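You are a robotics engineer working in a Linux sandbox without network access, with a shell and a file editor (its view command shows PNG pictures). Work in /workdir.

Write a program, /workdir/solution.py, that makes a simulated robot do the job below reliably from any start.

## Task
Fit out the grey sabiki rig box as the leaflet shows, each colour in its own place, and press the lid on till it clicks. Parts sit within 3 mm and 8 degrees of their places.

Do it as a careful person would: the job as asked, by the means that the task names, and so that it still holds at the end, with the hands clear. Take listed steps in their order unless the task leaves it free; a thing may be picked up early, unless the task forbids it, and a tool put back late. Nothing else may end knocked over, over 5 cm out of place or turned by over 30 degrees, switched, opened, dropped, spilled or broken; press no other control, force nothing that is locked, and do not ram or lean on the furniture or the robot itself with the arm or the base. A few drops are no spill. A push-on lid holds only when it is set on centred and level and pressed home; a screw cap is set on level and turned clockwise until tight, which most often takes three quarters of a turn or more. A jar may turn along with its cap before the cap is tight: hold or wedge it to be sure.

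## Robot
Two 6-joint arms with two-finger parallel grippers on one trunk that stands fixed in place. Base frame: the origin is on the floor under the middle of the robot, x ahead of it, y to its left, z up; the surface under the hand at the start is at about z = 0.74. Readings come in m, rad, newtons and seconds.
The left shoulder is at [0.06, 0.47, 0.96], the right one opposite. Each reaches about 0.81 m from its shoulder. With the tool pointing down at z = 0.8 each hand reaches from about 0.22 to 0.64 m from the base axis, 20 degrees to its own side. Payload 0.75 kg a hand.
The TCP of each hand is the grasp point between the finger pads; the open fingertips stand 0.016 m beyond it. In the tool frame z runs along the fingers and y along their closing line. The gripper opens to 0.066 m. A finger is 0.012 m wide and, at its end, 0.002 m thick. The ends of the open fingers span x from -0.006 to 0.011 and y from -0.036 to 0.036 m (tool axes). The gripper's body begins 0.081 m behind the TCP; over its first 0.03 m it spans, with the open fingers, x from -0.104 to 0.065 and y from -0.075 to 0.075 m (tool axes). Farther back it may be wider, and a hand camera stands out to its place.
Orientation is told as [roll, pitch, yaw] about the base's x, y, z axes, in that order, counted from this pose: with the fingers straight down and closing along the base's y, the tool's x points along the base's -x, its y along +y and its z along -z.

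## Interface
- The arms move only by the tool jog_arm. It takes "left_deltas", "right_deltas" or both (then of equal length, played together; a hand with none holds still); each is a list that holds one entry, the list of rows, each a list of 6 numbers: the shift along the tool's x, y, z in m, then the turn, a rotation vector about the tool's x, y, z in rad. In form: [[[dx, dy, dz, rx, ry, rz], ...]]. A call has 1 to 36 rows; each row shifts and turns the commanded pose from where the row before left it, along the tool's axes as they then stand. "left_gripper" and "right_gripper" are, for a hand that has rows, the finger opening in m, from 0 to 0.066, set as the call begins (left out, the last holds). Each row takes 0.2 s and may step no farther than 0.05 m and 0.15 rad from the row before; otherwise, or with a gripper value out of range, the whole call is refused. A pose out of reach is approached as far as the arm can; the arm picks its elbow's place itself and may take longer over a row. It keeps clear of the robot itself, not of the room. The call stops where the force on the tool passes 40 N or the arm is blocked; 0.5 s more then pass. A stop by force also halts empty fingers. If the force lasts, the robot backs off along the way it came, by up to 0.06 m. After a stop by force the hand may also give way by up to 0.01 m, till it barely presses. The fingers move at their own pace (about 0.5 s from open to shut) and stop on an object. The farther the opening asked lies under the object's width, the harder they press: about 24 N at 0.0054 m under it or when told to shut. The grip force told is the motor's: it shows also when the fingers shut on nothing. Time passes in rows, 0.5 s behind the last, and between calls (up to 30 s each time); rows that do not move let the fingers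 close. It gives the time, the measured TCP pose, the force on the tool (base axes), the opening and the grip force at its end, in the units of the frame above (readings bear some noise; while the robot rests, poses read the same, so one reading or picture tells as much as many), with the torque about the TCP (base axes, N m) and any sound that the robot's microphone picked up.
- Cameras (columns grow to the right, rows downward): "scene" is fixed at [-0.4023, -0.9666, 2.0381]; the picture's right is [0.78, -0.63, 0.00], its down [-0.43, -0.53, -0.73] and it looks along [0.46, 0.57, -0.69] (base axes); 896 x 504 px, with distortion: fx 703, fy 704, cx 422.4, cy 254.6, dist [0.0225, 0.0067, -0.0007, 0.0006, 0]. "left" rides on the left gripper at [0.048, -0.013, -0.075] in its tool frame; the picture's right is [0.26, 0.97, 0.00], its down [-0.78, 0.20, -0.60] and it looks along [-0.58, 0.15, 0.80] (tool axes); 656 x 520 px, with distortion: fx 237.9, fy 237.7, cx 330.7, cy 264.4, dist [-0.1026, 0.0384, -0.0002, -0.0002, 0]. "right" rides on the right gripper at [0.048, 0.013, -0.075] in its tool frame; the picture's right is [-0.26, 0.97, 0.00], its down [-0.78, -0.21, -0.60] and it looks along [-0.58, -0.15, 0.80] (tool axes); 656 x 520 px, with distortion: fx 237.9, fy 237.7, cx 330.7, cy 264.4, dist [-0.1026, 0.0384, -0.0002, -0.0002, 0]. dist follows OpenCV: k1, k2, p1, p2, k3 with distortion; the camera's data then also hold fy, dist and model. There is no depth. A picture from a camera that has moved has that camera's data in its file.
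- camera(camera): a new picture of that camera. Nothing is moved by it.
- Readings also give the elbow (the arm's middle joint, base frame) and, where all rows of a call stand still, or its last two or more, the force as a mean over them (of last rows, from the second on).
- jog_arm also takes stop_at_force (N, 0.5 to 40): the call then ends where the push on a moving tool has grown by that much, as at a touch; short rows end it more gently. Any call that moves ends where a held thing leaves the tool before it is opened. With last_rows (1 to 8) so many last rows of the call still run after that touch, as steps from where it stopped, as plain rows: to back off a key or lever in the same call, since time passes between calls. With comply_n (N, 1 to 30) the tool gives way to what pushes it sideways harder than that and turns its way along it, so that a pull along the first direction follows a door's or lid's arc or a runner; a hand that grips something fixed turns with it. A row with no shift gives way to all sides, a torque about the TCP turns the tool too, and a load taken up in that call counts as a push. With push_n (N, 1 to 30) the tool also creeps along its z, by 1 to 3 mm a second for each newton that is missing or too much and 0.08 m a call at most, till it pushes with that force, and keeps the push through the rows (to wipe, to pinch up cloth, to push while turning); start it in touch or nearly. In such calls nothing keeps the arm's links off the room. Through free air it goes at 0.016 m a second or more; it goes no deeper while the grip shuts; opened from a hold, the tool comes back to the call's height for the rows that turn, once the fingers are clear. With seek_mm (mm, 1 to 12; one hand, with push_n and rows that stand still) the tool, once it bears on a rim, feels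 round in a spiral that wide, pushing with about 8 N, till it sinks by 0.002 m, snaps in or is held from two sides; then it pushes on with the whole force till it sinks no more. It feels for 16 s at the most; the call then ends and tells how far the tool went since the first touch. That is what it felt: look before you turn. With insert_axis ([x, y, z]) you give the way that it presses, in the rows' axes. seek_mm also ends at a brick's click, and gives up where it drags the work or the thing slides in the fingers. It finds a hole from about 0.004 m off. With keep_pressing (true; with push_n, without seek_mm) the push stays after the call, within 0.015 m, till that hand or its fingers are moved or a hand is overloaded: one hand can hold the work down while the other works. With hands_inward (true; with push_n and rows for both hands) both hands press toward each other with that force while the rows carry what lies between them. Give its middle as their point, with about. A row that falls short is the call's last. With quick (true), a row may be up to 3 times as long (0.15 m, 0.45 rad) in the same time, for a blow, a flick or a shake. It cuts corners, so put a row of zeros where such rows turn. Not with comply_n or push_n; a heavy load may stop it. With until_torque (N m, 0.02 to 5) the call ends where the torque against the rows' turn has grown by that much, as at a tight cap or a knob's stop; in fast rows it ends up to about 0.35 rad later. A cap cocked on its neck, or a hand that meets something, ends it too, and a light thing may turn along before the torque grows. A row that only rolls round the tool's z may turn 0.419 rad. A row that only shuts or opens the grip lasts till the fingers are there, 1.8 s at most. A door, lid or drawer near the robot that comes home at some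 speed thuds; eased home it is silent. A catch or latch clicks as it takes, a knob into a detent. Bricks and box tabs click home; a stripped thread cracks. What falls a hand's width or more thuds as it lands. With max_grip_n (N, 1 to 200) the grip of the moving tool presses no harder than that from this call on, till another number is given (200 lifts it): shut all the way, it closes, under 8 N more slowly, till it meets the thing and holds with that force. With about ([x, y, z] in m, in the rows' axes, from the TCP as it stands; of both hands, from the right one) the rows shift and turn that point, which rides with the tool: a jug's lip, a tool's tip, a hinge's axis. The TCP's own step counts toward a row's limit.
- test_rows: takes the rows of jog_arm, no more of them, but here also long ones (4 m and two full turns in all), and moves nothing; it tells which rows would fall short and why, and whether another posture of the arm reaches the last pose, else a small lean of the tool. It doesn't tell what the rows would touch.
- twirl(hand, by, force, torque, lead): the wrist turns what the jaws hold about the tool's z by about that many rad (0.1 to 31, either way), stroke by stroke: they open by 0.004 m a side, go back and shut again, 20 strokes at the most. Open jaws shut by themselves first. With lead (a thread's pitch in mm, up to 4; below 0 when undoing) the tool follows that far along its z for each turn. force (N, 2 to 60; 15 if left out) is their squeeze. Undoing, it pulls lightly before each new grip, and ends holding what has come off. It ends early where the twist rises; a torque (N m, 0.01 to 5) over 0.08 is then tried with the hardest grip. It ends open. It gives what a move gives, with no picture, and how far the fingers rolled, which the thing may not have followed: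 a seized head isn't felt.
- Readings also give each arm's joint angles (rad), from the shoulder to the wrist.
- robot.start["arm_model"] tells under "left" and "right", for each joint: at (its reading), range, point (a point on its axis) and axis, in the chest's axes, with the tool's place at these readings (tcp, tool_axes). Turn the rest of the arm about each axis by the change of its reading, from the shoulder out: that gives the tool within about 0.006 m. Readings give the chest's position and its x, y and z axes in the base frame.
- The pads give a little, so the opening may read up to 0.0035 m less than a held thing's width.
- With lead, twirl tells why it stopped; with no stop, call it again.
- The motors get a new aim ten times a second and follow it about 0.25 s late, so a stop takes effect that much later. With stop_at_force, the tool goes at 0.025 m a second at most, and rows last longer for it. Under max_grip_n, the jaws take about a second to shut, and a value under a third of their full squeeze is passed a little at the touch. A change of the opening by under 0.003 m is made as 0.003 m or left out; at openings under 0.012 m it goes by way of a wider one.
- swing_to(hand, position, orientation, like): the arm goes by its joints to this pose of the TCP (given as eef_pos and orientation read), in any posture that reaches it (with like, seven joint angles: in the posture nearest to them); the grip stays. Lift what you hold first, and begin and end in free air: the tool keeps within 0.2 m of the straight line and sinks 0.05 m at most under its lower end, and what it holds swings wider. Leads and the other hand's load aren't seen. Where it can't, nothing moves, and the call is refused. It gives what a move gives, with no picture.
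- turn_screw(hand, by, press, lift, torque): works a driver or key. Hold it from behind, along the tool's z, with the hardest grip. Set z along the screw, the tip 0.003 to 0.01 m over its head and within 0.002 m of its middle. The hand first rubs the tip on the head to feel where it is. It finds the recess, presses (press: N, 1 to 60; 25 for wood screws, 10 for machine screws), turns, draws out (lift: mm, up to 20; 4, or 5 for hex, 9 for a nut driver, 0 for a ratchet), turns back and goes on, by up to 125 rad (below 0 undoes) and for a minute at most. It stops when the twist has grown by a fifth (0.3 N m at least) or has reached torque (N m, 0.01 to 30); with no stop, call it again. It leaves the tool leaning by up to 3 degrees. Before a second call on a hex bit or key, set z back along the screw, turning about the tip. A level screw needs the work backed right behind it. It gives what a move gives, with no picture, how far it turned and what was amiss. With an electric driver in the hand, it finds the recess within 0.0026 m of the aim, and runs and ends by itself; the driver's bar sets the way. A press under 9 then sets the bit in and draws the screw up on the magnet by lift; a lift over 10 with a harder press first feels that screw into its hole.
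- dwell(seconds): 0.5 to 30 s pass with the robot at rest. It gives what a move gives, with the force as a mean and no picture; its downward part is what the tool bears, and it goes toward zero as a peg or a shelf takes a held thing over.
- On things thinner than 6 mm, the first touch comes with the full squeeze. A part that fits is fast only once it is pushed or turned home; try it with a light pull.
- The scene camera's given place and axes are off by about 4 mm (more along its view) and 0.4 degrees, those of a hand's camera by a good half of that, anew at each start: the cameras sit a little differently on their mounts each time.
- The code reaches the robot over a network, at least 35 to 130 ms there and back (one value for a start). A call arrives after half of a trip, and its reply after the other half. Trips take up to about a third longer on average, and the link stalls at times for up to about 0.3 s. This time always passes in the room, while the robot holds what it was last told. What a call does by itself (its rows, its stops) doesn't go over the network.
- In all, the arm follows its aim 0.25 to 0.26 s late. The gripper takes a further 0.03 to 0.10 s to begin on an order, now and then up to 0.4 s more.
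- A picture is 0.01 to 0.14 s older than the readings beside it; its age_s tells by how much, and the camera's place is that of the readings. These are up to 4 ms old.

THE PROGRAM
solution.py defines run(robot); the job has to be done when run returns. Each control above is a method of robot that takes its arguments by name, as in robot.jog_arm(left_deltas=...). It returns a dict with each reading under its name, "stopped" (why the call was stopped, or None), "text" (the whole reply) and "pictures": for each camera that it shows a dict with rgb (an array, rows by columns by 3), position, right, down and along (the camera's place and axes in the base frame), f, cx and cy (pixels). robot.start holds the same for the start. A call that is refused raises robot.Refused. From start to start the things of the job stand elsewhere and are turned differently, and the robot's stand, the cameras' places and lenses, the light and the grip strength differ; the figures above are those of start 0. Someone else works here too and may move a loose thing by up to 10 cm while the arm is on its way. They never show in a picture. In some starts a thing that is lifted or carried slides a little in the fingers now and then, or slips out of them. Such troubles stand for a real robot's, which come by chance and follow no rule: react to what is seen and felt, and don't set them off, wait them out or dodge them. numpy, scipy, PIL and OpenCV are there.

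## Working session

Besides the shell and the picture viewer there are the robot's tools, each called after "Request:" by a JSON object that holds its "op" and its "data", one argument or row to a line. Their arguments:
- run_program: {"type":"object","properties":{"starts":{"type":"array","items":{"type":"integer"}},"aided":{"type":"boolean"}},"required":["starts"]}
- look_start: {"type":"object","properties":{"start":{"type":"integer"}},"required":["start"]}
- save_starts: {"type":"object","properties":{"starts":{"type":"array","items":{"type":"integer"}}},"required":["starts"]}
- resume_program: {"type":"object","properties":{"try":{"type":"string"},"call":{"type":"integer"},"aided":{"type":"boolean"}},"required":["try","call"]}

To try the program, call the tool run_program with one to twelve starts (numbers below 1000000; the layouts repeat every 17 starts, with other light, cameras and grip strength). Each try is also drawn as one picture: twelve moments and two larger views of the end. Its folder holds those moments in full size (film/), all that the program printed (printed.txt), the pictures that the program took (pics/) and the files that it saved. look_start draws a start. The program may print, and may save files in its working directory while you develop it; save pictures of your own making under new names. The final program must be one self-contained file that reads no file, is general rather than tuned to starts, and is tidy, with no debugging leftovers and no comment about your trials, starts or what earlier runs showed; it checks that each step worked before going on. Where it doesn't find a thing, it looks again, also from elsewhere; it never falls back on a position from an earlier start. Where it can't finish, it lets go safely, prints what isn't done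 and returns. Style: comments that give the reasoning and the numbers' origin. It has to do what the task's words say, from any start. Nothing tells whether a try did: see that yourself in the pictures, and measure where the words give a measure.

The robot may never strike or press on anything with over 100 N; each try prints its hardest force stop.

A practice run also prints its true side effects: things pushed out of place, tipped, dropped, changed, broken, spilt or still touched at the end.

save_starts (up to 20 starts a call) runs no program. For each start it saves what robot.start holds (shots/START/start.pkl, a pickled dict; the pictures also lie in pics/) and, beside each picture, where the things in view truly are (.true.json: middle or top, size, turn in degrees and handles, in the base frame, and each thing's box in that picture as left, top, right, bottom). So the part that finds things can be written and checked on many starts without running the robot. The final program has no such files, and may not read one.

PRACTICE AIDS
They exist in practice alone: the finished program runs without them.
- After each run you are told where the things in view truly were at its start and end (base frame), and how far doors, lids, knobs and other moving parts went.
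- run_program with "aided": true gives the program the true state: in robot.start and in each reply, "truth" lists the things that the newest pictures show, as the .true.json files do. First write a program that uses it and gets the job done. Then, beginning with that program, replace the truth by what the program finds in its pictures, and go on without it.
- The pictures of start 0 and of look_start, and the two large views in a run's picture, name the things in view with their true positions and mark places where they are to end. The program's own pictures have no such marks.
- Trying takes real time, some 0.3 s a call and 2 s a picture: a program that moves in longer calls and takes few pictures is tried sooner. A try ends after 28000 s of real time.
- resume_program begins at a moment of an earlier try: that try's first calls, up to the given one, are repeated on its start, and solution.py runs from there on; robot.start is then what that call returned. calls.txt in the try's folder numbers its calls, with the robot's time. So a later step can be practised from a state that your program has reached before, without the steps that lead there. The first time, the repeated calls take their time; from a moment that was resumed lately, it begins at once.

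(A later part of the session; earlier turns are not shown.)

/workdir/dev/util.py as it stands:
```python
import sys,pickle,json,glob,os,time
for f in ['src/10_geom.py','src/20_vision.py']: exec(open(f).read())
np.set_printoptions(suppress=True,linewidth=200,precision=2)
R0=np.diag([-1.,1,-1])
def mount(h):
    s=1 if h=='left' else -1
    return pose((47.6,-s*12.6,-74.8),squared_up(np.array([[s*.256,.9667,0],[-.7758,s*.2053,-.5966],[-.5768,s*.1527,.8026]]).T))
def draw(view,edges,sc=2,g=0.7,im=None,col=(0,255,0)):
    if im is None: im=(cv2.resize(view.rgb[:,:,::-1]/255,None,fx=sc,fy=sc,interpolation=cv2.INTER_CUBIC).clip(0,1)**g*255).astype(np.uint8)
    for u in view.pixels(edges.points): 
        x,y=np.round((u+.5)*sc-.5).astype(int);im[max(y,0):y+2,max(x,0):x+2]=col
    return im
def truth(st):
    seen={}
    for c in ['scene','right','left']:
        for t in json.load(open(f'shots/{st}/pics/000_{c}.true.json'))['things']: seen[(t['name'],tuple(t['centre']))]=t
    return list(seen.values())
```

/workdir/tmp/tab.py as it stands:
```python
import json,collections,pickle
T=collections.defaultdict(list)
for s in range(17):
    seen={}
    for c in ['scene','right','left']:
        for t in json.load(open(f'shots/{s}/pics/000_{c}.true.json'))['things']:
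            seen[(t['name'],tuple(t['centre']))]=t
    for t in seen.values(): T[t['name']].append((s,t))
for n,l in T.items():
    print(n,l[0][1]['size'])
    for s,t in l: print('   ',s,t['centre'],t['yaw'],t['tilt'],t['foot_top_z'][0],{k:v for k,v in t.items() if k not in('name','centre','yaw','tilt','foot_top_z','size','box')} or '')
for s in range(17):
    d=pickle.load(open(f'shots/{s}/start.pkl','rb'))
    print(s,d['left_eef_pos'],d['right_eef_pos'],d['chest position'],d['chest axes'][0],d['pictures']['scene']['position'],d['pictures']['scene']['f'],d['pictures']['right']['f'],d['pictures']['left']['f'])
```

```bash
cd /workdir; cat dev/model0.py; cat dev/D.json; cat dev/fitF.py; python3 tmp/tab.py
```

```text
BACKGROUND=(150,140,130);TABLE=(108,122,98);BOARD=(222,176,122);GREY=(100,98,96);FLOOR=(72,70,68);WOOD=(178,126,80);BRASS=(235,195,110);BLACK=(30,27,25)
D=dict(bx0=-197,bx1=101,by0=-380,by1=374,
 hx=52.4,hy=114,sh=16.2,lx=50.2,ly=111.5,lix=48.2,liy=109.7,lz=23,fl=3,
 r_in=8.2,r_top=9.2,r_out=11,r_z=16,r_c=12,r_x0=-5,
 gx=-12.5,g_in=1.9,g_top=2.7,g_out=4.4,g_z=9,g_c=6,
 s1=5.5,s2=-70.5,s_in=1.9,s_top=2.7,s_out=4.6,s_z=14.5,s_c=11,s_x1=-15,
 rx=-32,ry1=-16,ry2=-48.3,ro=14.5,ri=12,rz=14.5,
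 e1=104.5,e1z=14.5,e2=-106,e2z=14.5,p_y=106,p_z=21,
 c_w=12,c_l=25,c_z=8.3,c_g=0.4,c_s=16,c_r=3,
 wx=-15,w_y0=134,w_y1=372,w_hx=32,w_ix=27,w_z=18,w_in=8.2,w_out=12,w_rz=18,
 kx=-155,ky=250,k_hx=14,k_hy=81,k_z=10,k_cl=0.7,
 dx=-140,d_hx=17,d_in=2,d_out=7,d_z=10,
 ldx=80,ld_y=80,ld_h=15,ld_in=2,ld_out=7,ld_z=10,ld_c=-250,
 W_r=26.3,W_t=7.5,W_f=3.2,W_core=24.5,W_ch=1,W_cr=1,W_lab=8,W_z=26.3,
 T_r=10.6,T_cr=11,T_h=47,T_ch=8,T_l0=12,T_l1=26,
 S_z=33,S_top=37,S_f=0.5,
 R_x=46,R_y=15,R_z=30,R_h0=-32,R_h1=-9,R_h2=12,R_h3=32,R_c=0.7,
 C_x=13.5,C_y=14.5,C_z=48,V_t=1.5,V_l=15,V_z=34,L_l=107.5,L_z=32,
 Q_x=53.4,Q_y=114.5,Q_z=41,Q_c=1.5,H_x=6,H_y=40,H_z=54,H_c=1.5,Lx13=-25,Ly13=-255,La13=0,Lx16=-25,Ly16=-255,La16=0)
def rib(axis,at,side,run,near,top,far,z0,zc,z1,colour):
    prof=[(near,z0),(far,z0),(far,z1),(top,z1),(near,zc)]
    return Solid([[((r,at+side*u,z) if axis=='x' else (at+side*u,r,z)) for u,z in prof] for r in run],colour)
def kit(D):
    d=type('D',(),D)
    S=[block((-245,500),(-900,700),(-40,-18),TABLE,drawn=False),block((d.bx0,d.bx1),(d.by0,d.by1),(-18,0),BOARD)]
    S.append(block((-d.lix,d.lix),(-d.liy,d.liy),(0,d.fl),FLOOR,drawn=False))
    for s in(-1,1):
        S+=[block((s*d.lix,s*d.hx),(-d.hy,d.hy),(0,d.sh),GREY),block((-d.hx,d.hx),(s*d.liy,s*d.hy),(0,d.sh),GREY),
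            block((s*d.lix,s*d.lx),(-d.ly,d.ly),(d.sh,d.lz),GREY),block((-d.lx,d.lx),(s*d.liy,s*d.ly),(d.sh,d.lz),GREY)]
        S+=[rib('x',y,s,(d.r_x0,d.lix),d.r_in,d.r_top,d.r_out,d.fl,d.r_c,d.r_z,GREY) for y in range(-90,91,30)]
        S.append(rib('y',d.gx,s,(-d.liy,d.liy),d.g_in,d.g_top,d.g_out,d.fl,d.g_c,d.g_z,GREY))
        S+=[rib('y',d.gx,s,(e*d.p_y,e*d.liy),d.g_in,d.g_top,d.g_out,d.fl,d.p_z-3,d.p_z,GREY) for e in(-1,1)]
        S+=[rib('x',y,s,(-d.lix,d.s_x1),d.s_in,d.s_top,d.s_out,d.fl,d.s_c,d.s_z,GREY) for y in(d.s1,d.s2)]
        a,b=d.hx+d.c_g,d.hy+d.c_g
        S+=[block((s*a,s*(a+d.c_w)),(-d.c_l,d.c_l),(0,d.c_z),WOOD),block((-d.c_l,d.c_l),(s*b,s*(b+d.c_w)),(0,d.c_z),WOOD)]
        for e in(-1,1): S+=[spot(d.c_r,(s*(a+d.c_w/2),e*d.c_s),d.c_z,BRASS),spot(d.c_r,(e*d.c_s,s*(b+d.c_w/2)),d.c_z,BRASS)]
        S.append(block((d.wx+s*d.w_ix,d.wx+s*d.w_hx),(d.w_y0,d.w_y1),(0,d.w_z),WOOD))
        S+=[block((d.wx-d.w_ix,d.wx+d.w_ix),(y+s*d.w_in,y+s*d.w_out),(0,d.w_rz),WOOD) for y in range(151,356,34)]
        S+=[block((d.dx-d.d_hx,d.dx+d.d_hx),(y+s*d.d_in,y+s*d.d_out),(0,d.d_z),WOOD) for y in(-20,-65)]
        S+=[block((d.ldx+s*d.ld_in,d.ldx+s*d.ld_out),(d.ld_c+e*d.ld_y-d.ld_h,d.ld_c+e*d.ld_y+d.ld_h),(0,d.ld_z),WOOD) for e in(-1,1)]
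    S.append(block((d.wx-d.w_ix,d.wx+d.w_ix),(151,355),(0,0.1),(85,68,48),drawn=False))
    for y in(d.ry1,d.ry2): S+=[lathe([(d.ro,d.fl),(d.ro,d.rz)],GREY,(d.rx,y)),spot(d.ri,(d.rx,y),d.rz,(60,58,56))]
    S+=[block((-d.lix,d.gx-d.g_out),(d.e1,d.liy),(d.fl,d.e1z),GREY),block((-d.lix,d.gx-d.g_out),(d.e2,-d.liy),(d.fl,d.e2z),GREY)]
    S.append(block((d.kx-d.k_hx,d.kx+d.k_hx),(d.ky-d.k_hy,d.ky+d.k_hy),(0,d.k_z),WOOD))
    S+=[spot(r+d.k_cl,(d.kx,y),d.k_z,(50,35,25)) for r,y in((7,190),(5,230),(8,270),(6,310))]
    return Shape(S)
def finger(s):
    def ring(z,x0,x1,y0,y1): return [(x0,s*y0,z),(x1,s*y0,z),(x1,s*y1,z),(x0,s*y1,z)]
    return Shape([Solid([ring(17.3,-1,7.3,0,2.6),ring(-52,-27,22.2,7.4,30.3)],BLACK),
      Solid([ring(-38,-20,19,5.5,26),ring(-50,-26,28,6,33),ring(-85,-26,28,6,33)],BLACK,drawn=False)])
FING={s:finger(s) for s in(-1,1)}
def fingers(tool,gap): return [Body(FING[s],tool@pose((0,s*gap/2,0))) for s in(-1,1)]
WCOL=dict(yellow=(225,190,45),blue=(40,85,165),red=(190,45,40),purple=(115,65,160),green=(50,135,65),orange=(235,115,40),teal=(25,130,130))
def winder(c,d): return Shape([lathe([(d.W_r,s*d.W_f),(d.W_r,s*(d.W_t-d.W_ch)),(d.W_r-d.W_cr,s*d.W_t)],c,facets=48) for s in(-1,1)]+[lathe([(d.W_core,-d.W_f),(d.W_core,d.W_f)],(185,180,160)),lathe([(d.W_lab,-d.W_t-.05),(d.W_lab,d.W_t+.05)],(215,200,180))])
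def tube(c,d): return Shape([lathe([(d.T_r,0),(d.T_r,d.T_h-d.T_ch)],c),lathe([(d.T_cr,d.T_h-d.T_ch),(d.T_cr,d.T_h)],c)])
def sinker(r,d): return Shape([lathe([(r,0),(r,d.S_z),(r*d.S_f,d.S_top)],(105,98,95))])
def rack(d): return Shape([block((-d.R_x,d.R_x),(-d.R_y,d.R_y),(0,d.R_z),(225,198,140))]+[spot(r+d.R_c,(x,0),d.R_z,(70,55,35)) for r,x in((8,d.R_h0),(7,d.R_h1),(6,d.R_h2),(5,d.R_h3))])
def slab(x,y,levels,colour):
    return Solid([[(sx*(x-i),sy*(y-i),z) for sx,sy in((-1,-1),(1,-1),(1,1),(-1,1))] for i,z in levels],colour)
def lid(d): return Shape([slab(d.Q_x,d.Q_y,[(0,0),(0,d.Q_z)],(190,165,140)),slab(d.H_x,d.H_y,[(0,d.Q_z),(0,d.H_z-d.H_c),(d.H_c,d.H_z)],(95,90,88))])
WHITE=(240,235,225)
def parts(truth,D=D,st=None):
    B={};d=type('D',(),D)
    if st: B['lid']=Body(lid(d),pose((D[f'Lx{st}'],D[f'Ly{st}'],0),rotation(Z*D[f'La{st}']*0.01)))
    for i,(n,c) in enumerate(WCOL.items()): B[n]=Body(winder(c,d),pose((-15,151+34*i,d.W_z),rotation(X*np.pi/2)))
    for t in truth:
        n=t['name'];p=np.array(t['centre'])*1000-(480,10,758);R=rotation(Z*t['yaw']*DEG)
        if 'sinker' in n and 'rack' not in n: B[n]=Body(sinker(t['size'][0]*500,d),pose((p[0],p[1],3)))
        elif 'tube' in n and t['tilt']==0: B[n]=Body(tube((130,205,70) if 'green' in n else (240,130,155),d),pose((p[0],p[1],p[2]-23.3)))
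        elif 'rack' in n: B[n]=Body(rack(d),pose((p[0],p[1],0),R@rotation(Z*np.pi)))
        elif 'carton' in n: B[n]=Body(Shape([block((-d.C_x,d.C_x),(-d.C_y,d.C_y),(0,d.C_z),(135,85,60))]),pose((p[0],p[1],0),R))
        elif 'short div' in n: B[n+str(round(p[1]))]=Body(Shape([block((-d.V_l,d.V_l),(-d.V_t,d.V_t),(0,d.V_z),WHITE)]),pose((p[0],p[1],0)))
        elif 'long div' in n: B[n]=Body(Shape([block((-d.V_t,d.V_t),(-d.L_l,d.L_l),(0,d.L_z),WHITE)]),pose((p[0],p[1],0)))
    return B
{"bx0": -194.4587025476122, "bx1": 104.14781580804613, "by0": -379.15197572954094, "by1": 379.11491616300776, "hx": 53.44646987057984, "hy": 114.53609394827096, "sh": 17.67437182902733, "lx": 50.06018213714401, "ly": 110.82405035824327, "lix": 47.129030584163445, "liy": 108.10385141582897, "lz": 23.522133265160175, "fl": 1.9535438301832275, "r_in": 8.865133488135166, "r_top": 8.89836641226201, "r_out": 11.035820131350473, "r_z": 19.745314974904268, "r_c": 19.741532369878406, "r_x0": -6.10236952033375, "gx": -11.164238531423091, "g_in": 2.891451195102641, "g_top": 2.9161643929629264, "g_out": 4.855138091122368, "g_z": 9.976792689074543, "g_c": 9.622355475570345, "s1": 5.970363248486056, "s2": -70.96489479078471, "s_in": 2.805693574771361, "s_top": 2.847828707621007, "s_out": 4.8654146814988, "s_z": 15.80230815771694, "s_c": 15.80565119008547, "s_x1": -15.894626214621908, "rx": -31.362113656885846, "ry1": -16.02491281864322, "ry2": -49.00987354932697, "ro": 14.233185274057426, "ri": 11.824852743410293, "rz": 14.291697847279815, "e1": 104.79750469298673, "e1z": 15.444775868693414, "e2": -104.83446423535142, "e2z": 15.691292684063377, "p_y": 103.96131399747064, "p_z": 23.79413772540293, "c_w": 11.440541781118108, "c_l": 24.891238570941308, "c_z": 8.660482141480857, "c_g": 0.972872827571811, "c_s":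 15.987234033049495, "c_r": 3.005024231306524, "wx": -14.90310624778866, "w_y0": 137.21147926851904, "w_y1": 369.59161667787663, "w_hx": 33.11185452543527, "w_ix": 25.348723420147056, "w_z": 13.452736109648534, "w_in": 9.361773847757814, "w_out": 13.232081105798047, "w_rz": 13.794855836407732, "kx": -154.9244227123239, "ky": 250.01151569516264, "k_hx": 14.230824205899362, "k_hy": 80.10893518362793, "k_z": 12.024903721747839, "k_cl": 1.3421863131537624, "dx": -139.95319332744094, "d_hx": 17.05367170381621, "d_in": 1.7580420852570235, "d_out": 7.992892397134785, "d_z": 11.78269830581264, "ldx": 80.02637366186246, "ld_y": 79.97503568454772, "ld_h": 15.122981820008215, "ld_in": 2.2090703139590606, "ld_out": 7.935273310049068, "ld_z": 11.638255071751667, "ld_c": -250.00206455962996, "W_r": 26.506176282070815, "W_t": 7.537207761953269, "W_f": 2.20794089734746, "W_core": 25.85858451298523, "W_ch": -0.04762839774668314, "W_cr": 0.04934450427515444, "W_lab": 10.210873307145183, "W_z": 25.71216421738468, "T_r": 10.489969900779274, "T_cr": 11.081027613725956, "T_h": 46.88439185799243, "T_ch": 9.72125970945948, "T_l0": 12.0, "T_l1": 26.0, "S_z": 33.83556960842917, "S_top": 38.036350996519104, "S_f": 0.503042143905195, "R_x": 45.83120951275049, "R_y": 14.84243659109333, "R_z": 29.67190040497137, "R_h0": -31.526267379127518, "R_h1": -9.403129546855297, "R_h2": 12.577199251614568, "R_h3": 34.41004504307448, "R_c": 0.8657491032833033, "C_x": 13.22725897936996, "C_y": 14.177651440427951, "C_z": 47.620236281720764, "V_t": 1.4693389695709502, "V_l": 14.82023470291847, "V_z": 33.53577774102536, "L_l": 107.31715288930477, "L_z": 31.569773620129606, "Q_x": 53.392081648563256, "Q_y": 114.10960845010092, "Q_z": 45.76791260820703, "Q_c": 1.5, "H_x": 6.3010171912650135, "H_y": 39.35112451561271,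 "H_z": 61.63850146969527, "H_c": -0.1008434745907714, "Lx13": -24.952336265686522, "Ly13": -254.81080741106433, "La13": -0.0019706255840959627, "Lx16": -24.99646849410732, "Ly16": -254.79356843625155, "La16": -0.02673477999422861}exec(open('dev/util.py').read());BACKGROUND=(150,140,130);BLACK=(30,27,25)
# rings: z, xback, xfront, inner(back), inner(front), outer(back), outer(front)
F0=np.array([[17.3,-1,7.3,0,0,2.6,2.6],[-25,-16.9,16.4,4.5,4.5,19.5,19.5]],float)
def finger(F,s):
    return Shape([Solid([[(xb,s*ib,z),(xf,s*i_f,z),(xf,s*of,z),(xb,s*ob,z)] for z,xb,xf,ib,i_f,ob,of in F],BLACK)])
def unpack(x):
    F=F0.copy();F[0,0]+=x[0]
    for r in(0,1): F[r,1:]+=x[1+4*r:5+4*r][[0,1,2,2,3,3]]
    return F
pics=[]
for st in range(17):
    S=pickle.load(open(f'shots/{st}/start.pkl','rb'))
    for h in('left','right'): pics.append(((st,h),S['pictures'][h],S[h+'_finger_gap']*1000))
for st in(13,16):
    for r in pickle.load(open(f'runs/005_start{st}/log.pkl','rb')):
        if r['tag']=='fing' and r['pictures']: h=r['cmd'][0];pics.append(((st,h),r['pictures'][h],r[h+'_finger_gap']*1000))
keys=sorted({p[0] for p in pics});M={k:np.eye(4) for k in keys};x=np.zeros(9)
V=[View(p[1]) for p in pics]
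def bodies(x,k,gap): return [Body(finger(unpack(x),s),M[k]@pose((0,s*gap/2,0))) for s in(-1,1)]
for it,reach in enumerate((10,8,6,4,3,3)):
    data=[]
    for (k,p,gap),v in zip(pics,V):
        v.pose=mount(k[1]);rec=[];Solid.freeze=lambda c:(rec.append(c),c)[1]
        B=bodies(x,k,gap);e=Edges(v,B,[],800)
        keep=(e.points[:,2]>-18)&(e.size>1)
        g=np.zeros((len(e),3,9))
        for j in range(9):
            itr=iter(rec);Solid.freeze=lambda c:next(itr)
            B2=bodies(x+.01*np.eye(9)[j],k,gap)
            for b in(0,1):
                m=e.source[:,0]==b;g[m,:,j]=((B2[b].shape.points-B[b].shape.points)/.01)[e.source[m,1]]
        del Solid.freeze
        px,sl,ac=e.in_picture(v,np.eye(4),v.eye);J=np.einsum('ni,nij->nj',ac,sl);pl,s=e.candidates(v,px,ac,reach,.8)
        data.append((keys.index(k),J[keep],np.einsum('ni,nik->nk',J[:,:3],g)[keep],pl[keep],s[keep]))
    n=9+6*len(keys);u=np.zeros(n)
    off=np.r_[x,np.concatenate([difference(M[k]@mount(k[1]),mount(k[1])) for k in keys])]
    pri=np.r_[[1/2.**2]*9,np.tile(1/np.diag(spread(1.8,.2)),len(keys))]
    for width in np.geomspace(reach/2,.7,6):
        H=np.diag(pri);b=-pri*off;sc=[]
        for i,J,K,pl,s in data:
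            idx=np.r_[0:9,9+6*i:15+6*i];A=np.c_[K,J];miss=pl-(A@u[idx])[:,None];w=s*np.exp(-.5*(miss/width)**2);w/=w.sum(1,keepdims=True)+.25
            H[np.ix_(idx,idx)]+=.3*A.T@(w.sum(1)[:,None]*A);b[idx]+=.3*A.T@(w*pl).sum(1);sc.append((s*np.exp(-.5*miss**2)).max(1).mean())
        u=np.linalg.solve(H,b)
    x+=u[:9]
    for i,k in enumerate(keys):
        m=M[k]@mount(k[1]);M[k]=nudged(m,u[9+6*i:15+6*i])@inverse(mount(k[1]))
    print(it,np.mean(sc).round(2),np.min(sc).round(2),unpack(x).round(2).tolist())
E=np.array([difference(M[k]@mount(k[1]),mount(k[1])) for k in keys]);E[:,3:]/=DEG
print(E[::2].mean(0),E[1::2].mean(0),E.std(0));print(np.sqrt(np.diag(np.linalg.inv(H)))[:15])
ims=[]
for i in (35,38,43,44):
    k,p,gap=pics[i];v=V[i];ims.append(draw(v,Edges(v,bodies(x,k,gap),[],500),2)[300:900,300:1100])
cv2.imwrite('tmp/a.png',np.vstack([np.hstack(ims[:2]),np.hstack(ims[2:])]))
sinker rack [0.092, 0.03, 0.03]
    0 [0.323, 0.031, 0.773] 87.0 0 0.758 
    1 [0.34, 0.135, 0.773] -90.0 0 0.758 
    2 [0.328, 0.04, 0.773] -24.0 0 0.758 
    3 [0.318, 0.052, 0.773] 171.0 0 0.758 
    4 [0.327, 0.063, 0.773] -177.0 0 0.758 
    5 [0.34, 0.085, 0.773] -90.0 0 0.758 
    6 [0.351, 0.075, 0.773] -95.0 0 0.758 
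    7 [0.388, 0.02, 0.773] 92.0 0 0.758 
    8 [0.34, 0.135, 0.773] -90.0 0 0.758 
    9 [0.38, 0.062, 0.773] -78.0 0 0.758 
    10 [0.322, 0.134, 0.773] 46.0 0 0.758 
    11 [0.319, 0.053, 0.773] 6.0 0 0.758 
    12 [0.381, 0.059, 0.773] -68.0 0 0.758 
    13 [0.34, 0.085, 0.773] -90.0 0 0.758 
    14 [0.34, 0.085, 0.773] -90.0 0 0.758 
    15 [0.39, 0.135, 0.773] -90.0 0 0.758 
    16 [0.34, 0.085, 0.773] -90.0 0 0.758 
thinnest pencil sinker [0.01, 0.01, 0.043]
    0 [0.325, 0.19, 0.783] -90.0 0 0.761 
    1 [0.325, 0.29, 0.783] -90.0 0 0.761 
    2 [0.325, 0.24, 0.783] -90.0 0 0.761 
    3 [0.325, 0.24, 0.783] -90.0 0 0.761 
    4 [0.325, 0.24, 0.783] -90.0 0 0.761 
    5 [0.325, 0.24, 0.783] -90.0 0 0.761 
    6 [0.325, 0.24, 0.783] -90.0 0 0.761 
    7 [0.325, 0.24, 0.783] -90.0 0 0.761 
    8 [0.325, 0.29, 0.783] -90.0 0 0.761 
    9 [0.325, 0.24, 0.783] -90.0 0 0.761 
    10 [0.325, 0.29, 0.783] -90.0 0 0.761 
    11 [0.325, 0.24, 0.783] -90.0 0 0.761 
    12 [0.325, 0.24, 0.783] -90.0 0 0.761 
    13 [0.325, 0.24, 0.783] -90.0 0 0.761 
    14 [0.325, 0.24, 0.783] -90.0 0 0.761 
    15 [0.375, 0.29, 0.783] -90.0 0 0.761 
    16 [0.325, 0.24, 0.783] -90.0 0 0.761 
thin pencil sinker [0.012, 0.012, 0.043]
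    0 [0.325, 0.27, 0.783] -90.0 0 0.761 
    1 [0.325, 0.37, 0.783] -90.0 0 0.761 
    2 [0.325, 0.32, 0.783] -90.0 0 0.761 
    3 [0.325, 0.32, 0.783] -90.0 0 0.761 
    4 [0.325, 0.32, 0.783] -90.0 0 0.761 
    5 [0.325, 0.32, 0.783] -90.0 0 0.761 
    6 [0.325, 0.32, 0.783] -90.0 0 0.761 
    7 [0.325, 0.32, 0.783] -90.0 0 0.761 
    8 [0.325, 0.37, 0.783] -90.0 0 0.761 
    9 [0.325, 0.32, 0.783] -90.0 0 0.761 
    10 [0.325, 0.37, 0.783] -90.0 0 0.761 
    11 [0.325, 0.32, 0.783] -90.0 0 0.761 
    12 [0.325, 0.32, 0.783] -90.0 0 0.761 
    13 [0.325, 0.32, 0.783] -90.0 0 0.761 
    14 [0.325, 0.32, 0.783] -90.0 0 0.761 
    15 [0.375, 0.37, 0.783] -90.0 0 0.761 
    16 [0.325, 0.32, 0.783] -90.0 0 0.761 
thick pencil sinker [0.014, 0.014, 0.043]
    0 [0.325, 0.15, 0.783] -90.0 0 0.761 
    1 [0.325, 0.25, 0.783] -90.0 0 0.761 
    2 [0.325, 0.2, 0.783] -90.0 0 0.761 
    3 [0.325, 0.2, 0.783] -90.0 0 0.761 
    4 [0.325, 0.2, 0.783] -90.0 0 0.761 
    5 [0.325, 0.2, 0.783] -90.0 0 0.761 
    6 [0.325, 0.2, 0.783] -90.0 0 0.761 
    7 [0.325, 0.2, 0.783] -90.0 0 0.761 
    8 [0.325, 0.25, 0.783] -90.0 0 0.761 
    9 [0.325, 0.2, 0.783] -90.0 0 0.761 
    10 [0.325, 0.25, 0.783] -90.0 0 0.761 
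    11 [0.325, 0.2, 0.783] -90.0 0 0.761 
    12 [0.325, 0.2, 0.783] -90.0 0 0.761 
    13 [0.325, 0.2, 0.783] -90.0 0 0.761 
    14 [0.325, 0.2, 0.783] -90.0 0 0.761 
    15 [0.375, 0.25, 0.783] -90.0 0 0.761 
    16 [0.325, 0.2, 0.783] -90.0 0 0.761 
thickest pencil sinker [0.016, 0.016, 0.043]
    0 [0.325, 0.23, 0.783] -90.0 0 0.761 
    1 [0.325, 0.33, 0.783] -90.0 0 0.761 
    2 [0.325, 0.28, 0.783] -90.0 0 0.761 
    3 [0.325, 0.28, 0.783] -90.0 0 0.761 
    4 [0.325, 0.28, 0.783] -90.0 0 0.761 
    5 [0.325, 0.28, 0.783] -90.0 0 0.761 
    6 [0.325, 0.28, 0.783] -90.0 0 0.761 
    7 [0.325, 0.28, 0.783] -90.0 0 0.761 
    8 [0.325, 0.33, 0.783] -90.0 0 0.761 
    9 [0.325, 0.28, 0.783] -90.0 0 0.761 
    10 [0.325, 0.33, 0.783] -90.0 0 0.761 
    11 [0.325, 0.28, 0.783] -90.0 0 0.761 
    12 [0.325, 0.28, 0.783] -90.0 0 0.761 
    13 [0.325, 0.28, 0.783] -90.0 0 0.761 
    14 [0.325, 0.28, 0.783] -90.0 0 0.761 
    15 [0.375, 0.33, 0.783] -90.0 0 0.761 
    16 [0.325, 0.28, 0.783] -90.0 0 0.761 
long divider [0.215, 0.003, 0.032]
    0 [0.56, -0.29, 0.774] -90.0 0 0.758 
    1 [0.56, -0.19, 0.774] -90.0 0 0.758 
    2 [0.56, -0.24, 0.774] -90.0 0 0.758 
    3 [0.56, -0.24, 0.774] -90.0 0 0.758 
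    4 [0.56, -0.24, 0.774] -90.0 0 0.758 
    5 [0.56, -0.24, 0.774] -90.0 0 0.758 
    6 [0.56, -0.24, 0.774] -90.0 0 0.758 
    7 [0.56, -0.24, 0.774] -90.0 0 0.758 
    8 [0.56, -0.19, 0.774] -90.0 0 0.758 
    9 [0.56, -0.24, 0.774] -90.0 0 0.758 
    10 [0.56, -0.19, 0.774] -90.0 0 0.758 
    11 [0.56, -0.24, 0.774] -90.0 0 0.758 
    12 [0.56, -0.24, 0.774] -90.0 0 0.758 
    13 [0.56, -0.24, 0.774] -90.0 0 0.758 
    14 [0.56, -0.24, 0.774] -90.0 0 0.758 
    15 [0.61, -0.19, 0.774] -90.0 0 0.758 
    16 [0.56, -0.24, 0.774] -90.0 0 0.758 
short divider [0.003, 0.03, 0.034]
    0 [0.34, -0.06, 0.775] -90.0 0 0.758 
    0 [0.34, -0.105, 0.775] -90.0 0 0.758 
    1 [0.34, 0.04, 0.775] -90.0 0 0.758 
    1 [0.34, -0.005, 0.775] -90.0 0 0.758 
    2 [0.34, -0.01, 0.775] -90.0 0 0.758 
    2 [0.34, -0.055, 0.775] -90.0 0 0.758 
    3 [0.34, -0.01, 0.775] -90.0 0 0.758 
    3 [0.34, -0.055, 0.775] -90.0 0 0.758 
    4 [0.34, -0.01, 0.775] -90.0 0 0.758 
    4 [0.34, -0.055, 0.775] -90.0 0 0.758 
    5 [0.34, -0.01, 0.775] -90.0 0 0.758 
    5 [0.34, -0.055, 0.775] -90.0 0 0.758 
    6 [0.34, -0.01, 0.775] -90.0 0 0.758 
    6 [0.34, -0.055, 0.775] -90.0 0 0.758 
    7 [0.34, -0.01, 0.775] -90.0 0 0.758 
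    7 [0.34, -0.055, 0.775] -90.0 0 0.758 
    8 [0.34, 0.04, 0.775] -90.0 0 0.758 
    8 [0.34, -0.005, 0.775] -90.0 0 0.758 
    9 [0.34, -0.01, 0.775] -90.0 0 0.758 
    9 [0.34, -0.055, 0.775] -90.0 0 0.758 
    10 [0.34, 0.04, 0.775] -90.0 0 0.758 
    10 [0.34, -0.005, 0.775] -90.0 0 0.758 
    11 [0.34, -0.01, 0.775] -90.0 0 0.758 
    11 [0.34, -0.055, 0.775] -90.0 0 0.758 
    12 [0.34, -0.01, 0.775] -90.0 0 0.758 
    12 [0.34, -0.055, 0.775] -90.0 0 0.758 
    13 [0.34, -0.01, 0.775] -90.0 0 0.758 
    13 [0.34, -0.055, 0.775] -90.0 0 0.758 
    14 [0.34, -0.01, 0.775] -90.0 0 0.758 
    14 [0.34, -0.055, 0.775] -90.0 0 0.758 
    15 [0.39, 0.04, 0.775] -90.0 0 0.758 
    15 [0.39, -0.005, 0.775] -90.0 0 0.758 
    16 [0.34, -0.01, 0.775] -90.0 0 0.758 
    16 [0.34, -0.055, 0.775] -90.0 0 0.758 
green bead tube [0.022, 0.022, 0.047]
    0 [0.562, -0.157, 0.781] 79.0 0 0.758 
    1 [0.318, -0.162, 0.781] -38.0 0 0.758 
    2 [0.32, -0.171, 0.781] 0.0 0 0.758 
    3 [0.615, -0.215, 0.751] 71.0 90 0.739 
    4 [0.611, -0.258, 0.763] -140.0 0 0.74 
    5 [0.58, -0.009, 0.781] -176.0 0 0.758 
    6 [0.606, -0.225, 0.763] 88.0 0 0.74 
    7 [0.317, -0.097, 0.781] -87.0 0 0.758 
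    8 [0.324, -0.128, 0.781] 10.0 0 0.758 
    9 [0.35, -0.153, 0.781] 69.0 0 0.758 
    10 [0.602, -0.208, 0.763] 2.0 0 0.74 
    11 [0.335, -0.19, 0.781] -90.0 0 0.758 
    12 [0.353, -0.224, 0.781] 72.0 0 0.758 
    13 [0.364, -0.159, 0.781] 25.0 0 0.758 
    14 [0.335, -0.133, 0.781] 31.0 0 0.758 
    15 [0.419, -0.093, 0.781] -19.0 0 0.758 
    16 [0.615, -0.144, 0.751] 100.0 90 0.736 
pink bead tube [0.022, 0.022, 0.047]
    0 [0.343, -0.268, 0.781] -171.0 0 0.758 
    1 [0.372, -0.164, 0.781] -87.0 0 0.758 
    2 [0.573, 0.06, 0.781] 85.0 0 0.758 
    3 [0.388, -0.086, 0.781] 53.0 0 0.758 
    4 [0.61, -0.077, 0.751] -72.0 90 0.738 
    5 [0.392, -0.046, 0.781] -4.0 0 0.758 
    6 [0.358, -0.081, 0.781] 178.0 0 0.758 
    7 [0.357, -0.115, 0.781] -143.0 0 0.758 
    8 [0.564, 0.101, 0.781] 34.0 0 0.758 
    9 [0.376, -0.22, 0.781] 177.0 0 0.758 
    10 [0.395, 0.009, 0.781] 103.0 0 0.758 
    11 [0.352, -0.087, 0.781] -23.0 0 0.758 
    12 [0.372, -0.124, 0.781] -136.0 0 0.758 
    13 [0.388, 0.063, 0.781] -6.0 0 0.758 
    14 [0.384, 0.087, 0.781] 61.0 0 0.758 
    15 [0.447, 0.073, 0.781] 91.0 0 0.758 
    16 [0.358, -0.108, 0.781] 129.0 0 0.758 
snap carton [0.027, 0.029, 0.048]
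    0 [0.64, -0.294, 0.754] 102.0 90 0.74 
    1 [0.567, -0.044, 0.782] -113.0 0 0.758 
    2 [0.368, -0.157, 0.782] 12.0 0 0.758 
    3 [0.33, -0.114, 0.782] -69.0 0 0.758 
    4 [0.316, -0.241, 0.782] -24.0 0 0.758 
    5 [0.353, -0.179, 0.782] -116.0 0 0.758 
    6 [0.368, -0.203, 0.782] -64.0 0 0.758 
    7 [0.351, -0.248, 0.782] -155.0 0 0.758 
    8 [0.331, -0.083, 0.782] -105.0 0 0.758 
    9 [0.385, -0.03, 0.782] -2.0 0 0.758 
    10 [0.343, -0.116, 0.782] 159.0 0 0.758 
    11 [0.352, -0.253, 0.782] -58.0 0 0.758 
    12 [0.567, -0.047, 0.782] -13.0 0 0.758 
    13 [0.365, -0.268, 0.782] 59.0 0 0.758 
    14 [0.341, -0.087, 0.782] 94.0 0 0.758 
    15 [0.418, -0.145, 0.782] -167.0 0 0.758 
    16 [0.356, -0.222, 0.782] -123.0 0 0.758 
red rig winder [0.053, 0.053, 0.015]
    0 [0.465, 0.179, 0.784] 0.0 90 0.758 
    1 [0.465, 0.279, 0.784] 0.0 90 0.758 
    2 [0.465, 0.229, 0.784] 0.0 90 0.758 
    3 [0.465, 0.229, 0.784] 0.0 90 0.758 
    4 [0.465, 0.229, 0.784] 0.0 90 0.758 
    5 [0.465, 0.229, 0.784] 0.0 90 0.758 
    6 [0.465, 0.229, 0.784] 0.0 90 0.758 
    7 [0.465, 0.229, 0.784] 0.0 90 0.758 
    8 [0.465, 0.279, 0.784] 0.0 90 0.758 
    9 [0.465, 0.229, 0.784] 0.0 90 0.758 
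    10 [0.465, 0.279, 0.784] 0.0 90 0.758 
    11 [0.465, 0.229, 0.784] 0.0 90 0.758 
    12 [0.465, 0.229, 0.784] 0.0 90 0.758 
    13 [0.465, 0.229, 0.784] 0.0 90 0.758 
    14 [0.465, 0.229, 0.784] 0.0 90 0.758 
    15 [0.515, 0.279, 0.784] 0.0 90 0.758 
    16 [0.465, 0.229, 0.784] 0.0 90 0.758 
orange rig winder [0.053, 0.053, 0.015]
    0 [0.465, 0.281, 0.784] 0.0 90 0.758 
    1 [0.465, 0.381, 0.784] 0.0 90 0.758 
    2 [0.465, 0.331, 0.784] 0.0 90 0.758 
    3 [0.465, 0.331, 0.784] 0.0 90 0.758 
    4 [0.465, 0.331, 0.784] 0.0 90 0.758 
    5 [0.465, 0.331, 0.784] 0.0 90 0.758 
    6 [0.465, 0.331, 0.784] 0.0 90 0.758 
    7 [0.465, 0.331, 0.784] 0.0 90 0.758 
    8 [0.465, 0.381, 0.784] 0.0 90 0.758 
    9 [0.465, 0.331, 0.784] 0.0 90 0.758 
    10 [0.465, 0.381, 0.784] 0.0 90 0.758 
    11 [0.465, 0.331, 0.784] 0.0 90 0.758 
    12 [0.465, 0.331, 0.784] 0.0 90 0.758 
    13 [0.465, 0.331, 0.784] 0.0 90 0.758 
    14 [0.465, 0.331, 0.784] 0.0 90 0.758 
    15 [0.515, 0.381, 0.784] 0.0 90 0.758 
    16 [0.465, 0.331, 0.784] 0.0 90 0.758 
yellow rig winder [0.053, 0.053, 0.015]
    0 [0.465, 0.111, 0.784] 0.0 90 0.758 
    1 [0.465, 0.211, 0.784] 0.0 90 0.758 
    2 [0.465, 0.161, 0.784] 0.0 90 0.758 
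    3 [0.465, 0.161, 0.784] 0.0 90 0.758 
    4 [0.465, 0.161, 0.784] 0.0 90 0.758 
    5 [0.465, 0.161, 0.784] 0.0 90 0.758 
    6 [0.465, 0.161, 0.784] 0.0 90 0.758 
    7 [0.465, 0.161, 0.784] 0.0 90 0.758 
    8 [0.465, 0.211, 0.784] 0.0 90 0.758 
    9 [0.465, 0.161, 0.784] 0.0 90 0.758 
    10 [0.465, 0.211, 0.784] 0.0 90 0.758 
    11 [0.465, 0.161, 0.784] 0.0 90 0.758 
    12 [0.465, 0.161, 0.784] 0.0 90 0.758 
    13 [0.465, 0.161, 0.784] 0.0 90 0.758 
    14 [0.465, 0.161, 0.784] 0.0 90 0.758 
    15 [0.515, 0.211, 0.784] 0.0 90 0.758 
    16 [0.465, 0.161, 0.784] 0.0 90 0.758 
green rig winder [0.053, 0.053, 0.015]
    0 [0.465, 0.247, 0.784] 0.0 90 0.758 
    1 [0.465, 0.347, 0.784] 0.0 90 0.758 
    2 [0.465, 0.297, 0.784] 0.0 90 0.758 
    3 [0.465, 0.297, 0.784] 0.0 90 0.758 
    4 [0.465, 0.297, 0.784] 0.0 90 0.758 
    5 [0.465, 0.297, 0.784] 0.0 90 0.758 
    6 [0.465, 0.297, 0.784] 0.0 90 0.758 
    7 [0.465, 0.297, 0.784] 0.0 90 0.758 
    8 [0.465, 0.347, 0.784] 0.0 90 0.758 
    9 [0.465, 0.297, 0.784] 0.0 90 0.758 
    10 [0.465, 0.347, 0.784] 0.0 90 0.758 
    11 [0.465, 0.297, 0.784] 0.0 90 0.758 
    12 [0.465, 0.297, 0.784] 0.0 90 0.758 
    13 [0.465, 0.297, 0.784] 0.0 90 0.758 
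    14 [0.465, 0.297, 0.784] 0.0 90 0.758 
    15 [0.515, 0.347, 0.784] 0.0 90 0.758 
    16 [0.465, 0.297, 0.784] 0.0 90 0.758 
teal rig winder [0.053, 0.053, 0.015]
    0 [0.465, 0.315, 0.784] 0.0 90 0.758 
    1 [0.465, 0.415, 0.784] 0.0 90 0.758 
    2 [0.465, 0.365, 0.784] 0.0 90 0.758 
    3 [0.465, 0.365, 0.784] 0.0 90 0.758 
    4 [0.465, 0.365, 0.784] 0.0 90 0.758 
    5 [0.465, 0.365, 0.784] 0.0 90 0.758 
    6 [0.465, 0.365, 0.784] 0.0 90 0.758 
    7 [0.465, 0.365, 0.784] 0.0 90 0.758 
    8 [0.465, 0.415, 0.784] 0.0 90 0.758 
    9 [0.465, 0.365, 0.784] 0.0 90 0.758 
    10 [0.465, 0.415, 0.784] 0.0 90 0.758 
    11 [0.465, 0.365, 0.784] 0.0 90 0.758 
    12 [0.465, 0.365, 0.784] 0.0 90 0.758 
    13 [0.465, 0.365, 0.784] 0.0 90 0.758 
    14 [0.465, 0.365, 0.784] 0.0 90 0.758 
    15 [0.515, 0.415, 0.784] 0.0 90 0.758 
    16 [0.465, 0.365, 0.784] 0.0 90 0.758 
0 [0.3917, 0.214, 1.0076] [0.337, -0.1017, 1.0258] [0.0, 0.0003, 0.9599] [1.0, 0.0004, 0.0] [-0.4023 -0.9666  2.0381] 703.0 237.9 237.9
1 [0.3195, 0.3803, 1.0182] [0.2885, -0.002, 1.0425] [0.0001, 0.0001, 0.9601] [1.0, 0.0, 0.0] [0.1908 0.0134 1.8212] 509.8 237.9 237.9
2 [0.4266, 0.2878, 0.9914] [0.3454, -0.0676, 1.0013] [0.0001, -0.0001, 0.96] [1.0, 0.0, 0.0] [-0.2821 -0.4768  1.8793] 703.0 237.9 237.9
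3 [0.3376, 0.3131, 1.0523] [0.3457, -0.0647, 0.9689] [0.0, -0.0001, 0.9601] [1.0, 0.0, 0.0] [-0.585  -0.6565  2.0856] 703.0 237.9 237.9
4 [0.34, 0.2432, 1.0313] [0.3403, -0.0904, 0.97] [-0.0001, 0.0001, 0.96] [1.0, 0.0, 0.0] [-0.0315 -0.59    1.9293] 703.0 237.9 237.9
5 [0.3762, 0.3165, 1.0217] [0.3523, 0.0014, 0.968] [0.0001, -0.0, 0.9599] [1.0, 0.0, 0.0] [ 0.1556 -0.1136  1.7949] 703.0 237.9 237.9
6 [0.3314, 0.2545, 1.0757] [0.3436, -0.0746, 0.969] [0.0001, 0.0001, 0.9601] [1.0, 0.0, 0.0] [ 0.212  -0.1163  1.7965] 703.0 237.9 237.9
7 [0.4317, 0.3018, 1.0394] [0.3511, -0.0313, 0.9912] [0.0001, -0.0, 0.9599] [1.0, 0.0, 0.0] [-0.4202 -0.9886  1.9895] 703.0 237.9 237.9
8 [0.3983, 0.3444, 1.0663] [0.2884, -0.0148, 1.0519] [0.0001, 0.0002, 0.96] [1.0, 0.0, 0.0] [ 0.1472 -0.6414  1.4464] 622.5 237.9 237.9
9 [0.3263, 0.2618, 1.0691] [0.3523, -0.0066, 0.9689] [-0.0001, -0.0002, 0.96] [1.0, 0.0004, 0.0] [ 0.0585 -0.1624  2.1329] 703.0 237.9 237.9
10 [0.3086, 0.3333, 1.0176] [0.3489, -0.0485, 1.0067] [-0.0001, -0.0001, 0.9599] [1.0, 0.0, 0.0] [-0.0728 -0.1249  2.0739] 703.0 237.9 237.9
11 [0.3363, 0.2487, 1.0851] [0.348, -0.0538, 0.969] [0.0001, 0.0001, 0.9601] [1.0, 0.0, 0.0] [-0.3208 -0.729   2.2476] 703.0 237.9 237.9
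12 [0.3827, 0.3658, 0.9959] [0.2856, -0.0377, 1.0571] [0.0, 0.0, 0.9599] [1.0, 0.0, 0.0] [ 0.1765 -0.6458  1.5123] 585.9 237.9 237.9
13 [0.4184, 0.2882, 1.0111] [0.351, -0.0294, 0.9984] [0.0001, -0.0, 0.9599] [1.0, 0.0, 0.0] [-0.2893 -0.6055  1.8032] 703.0 237.9 237.9
14 [0.3136, 0.3293, 1.0965] [0.2866, -0.0286, 1.0435] [-0.0001, -0.0001, 0.96] [1.0, 0.0, 0.0] [ 0.0376 -0.0592  1.7593] 599.9 237.9 237.9
15 [0.3526, 0.3072, 1.0004] [0.3505, -0.0314, 0.9689] [-0.0001, -0.0, 0.96] [1.0, 0.0004, 0.0] [ 0.0399 -0.303   1.6566] 703.0 237.9 237.9
16 [0.3155, 0.2743, 1.0679] [0.3472, -0.0574, 1.0223] [0.0002, 0.0, 0.9599] [1.0, 0.0, 0.0] [0.1283 0.0112 1.7829] 651.8 237.9 237.9
```

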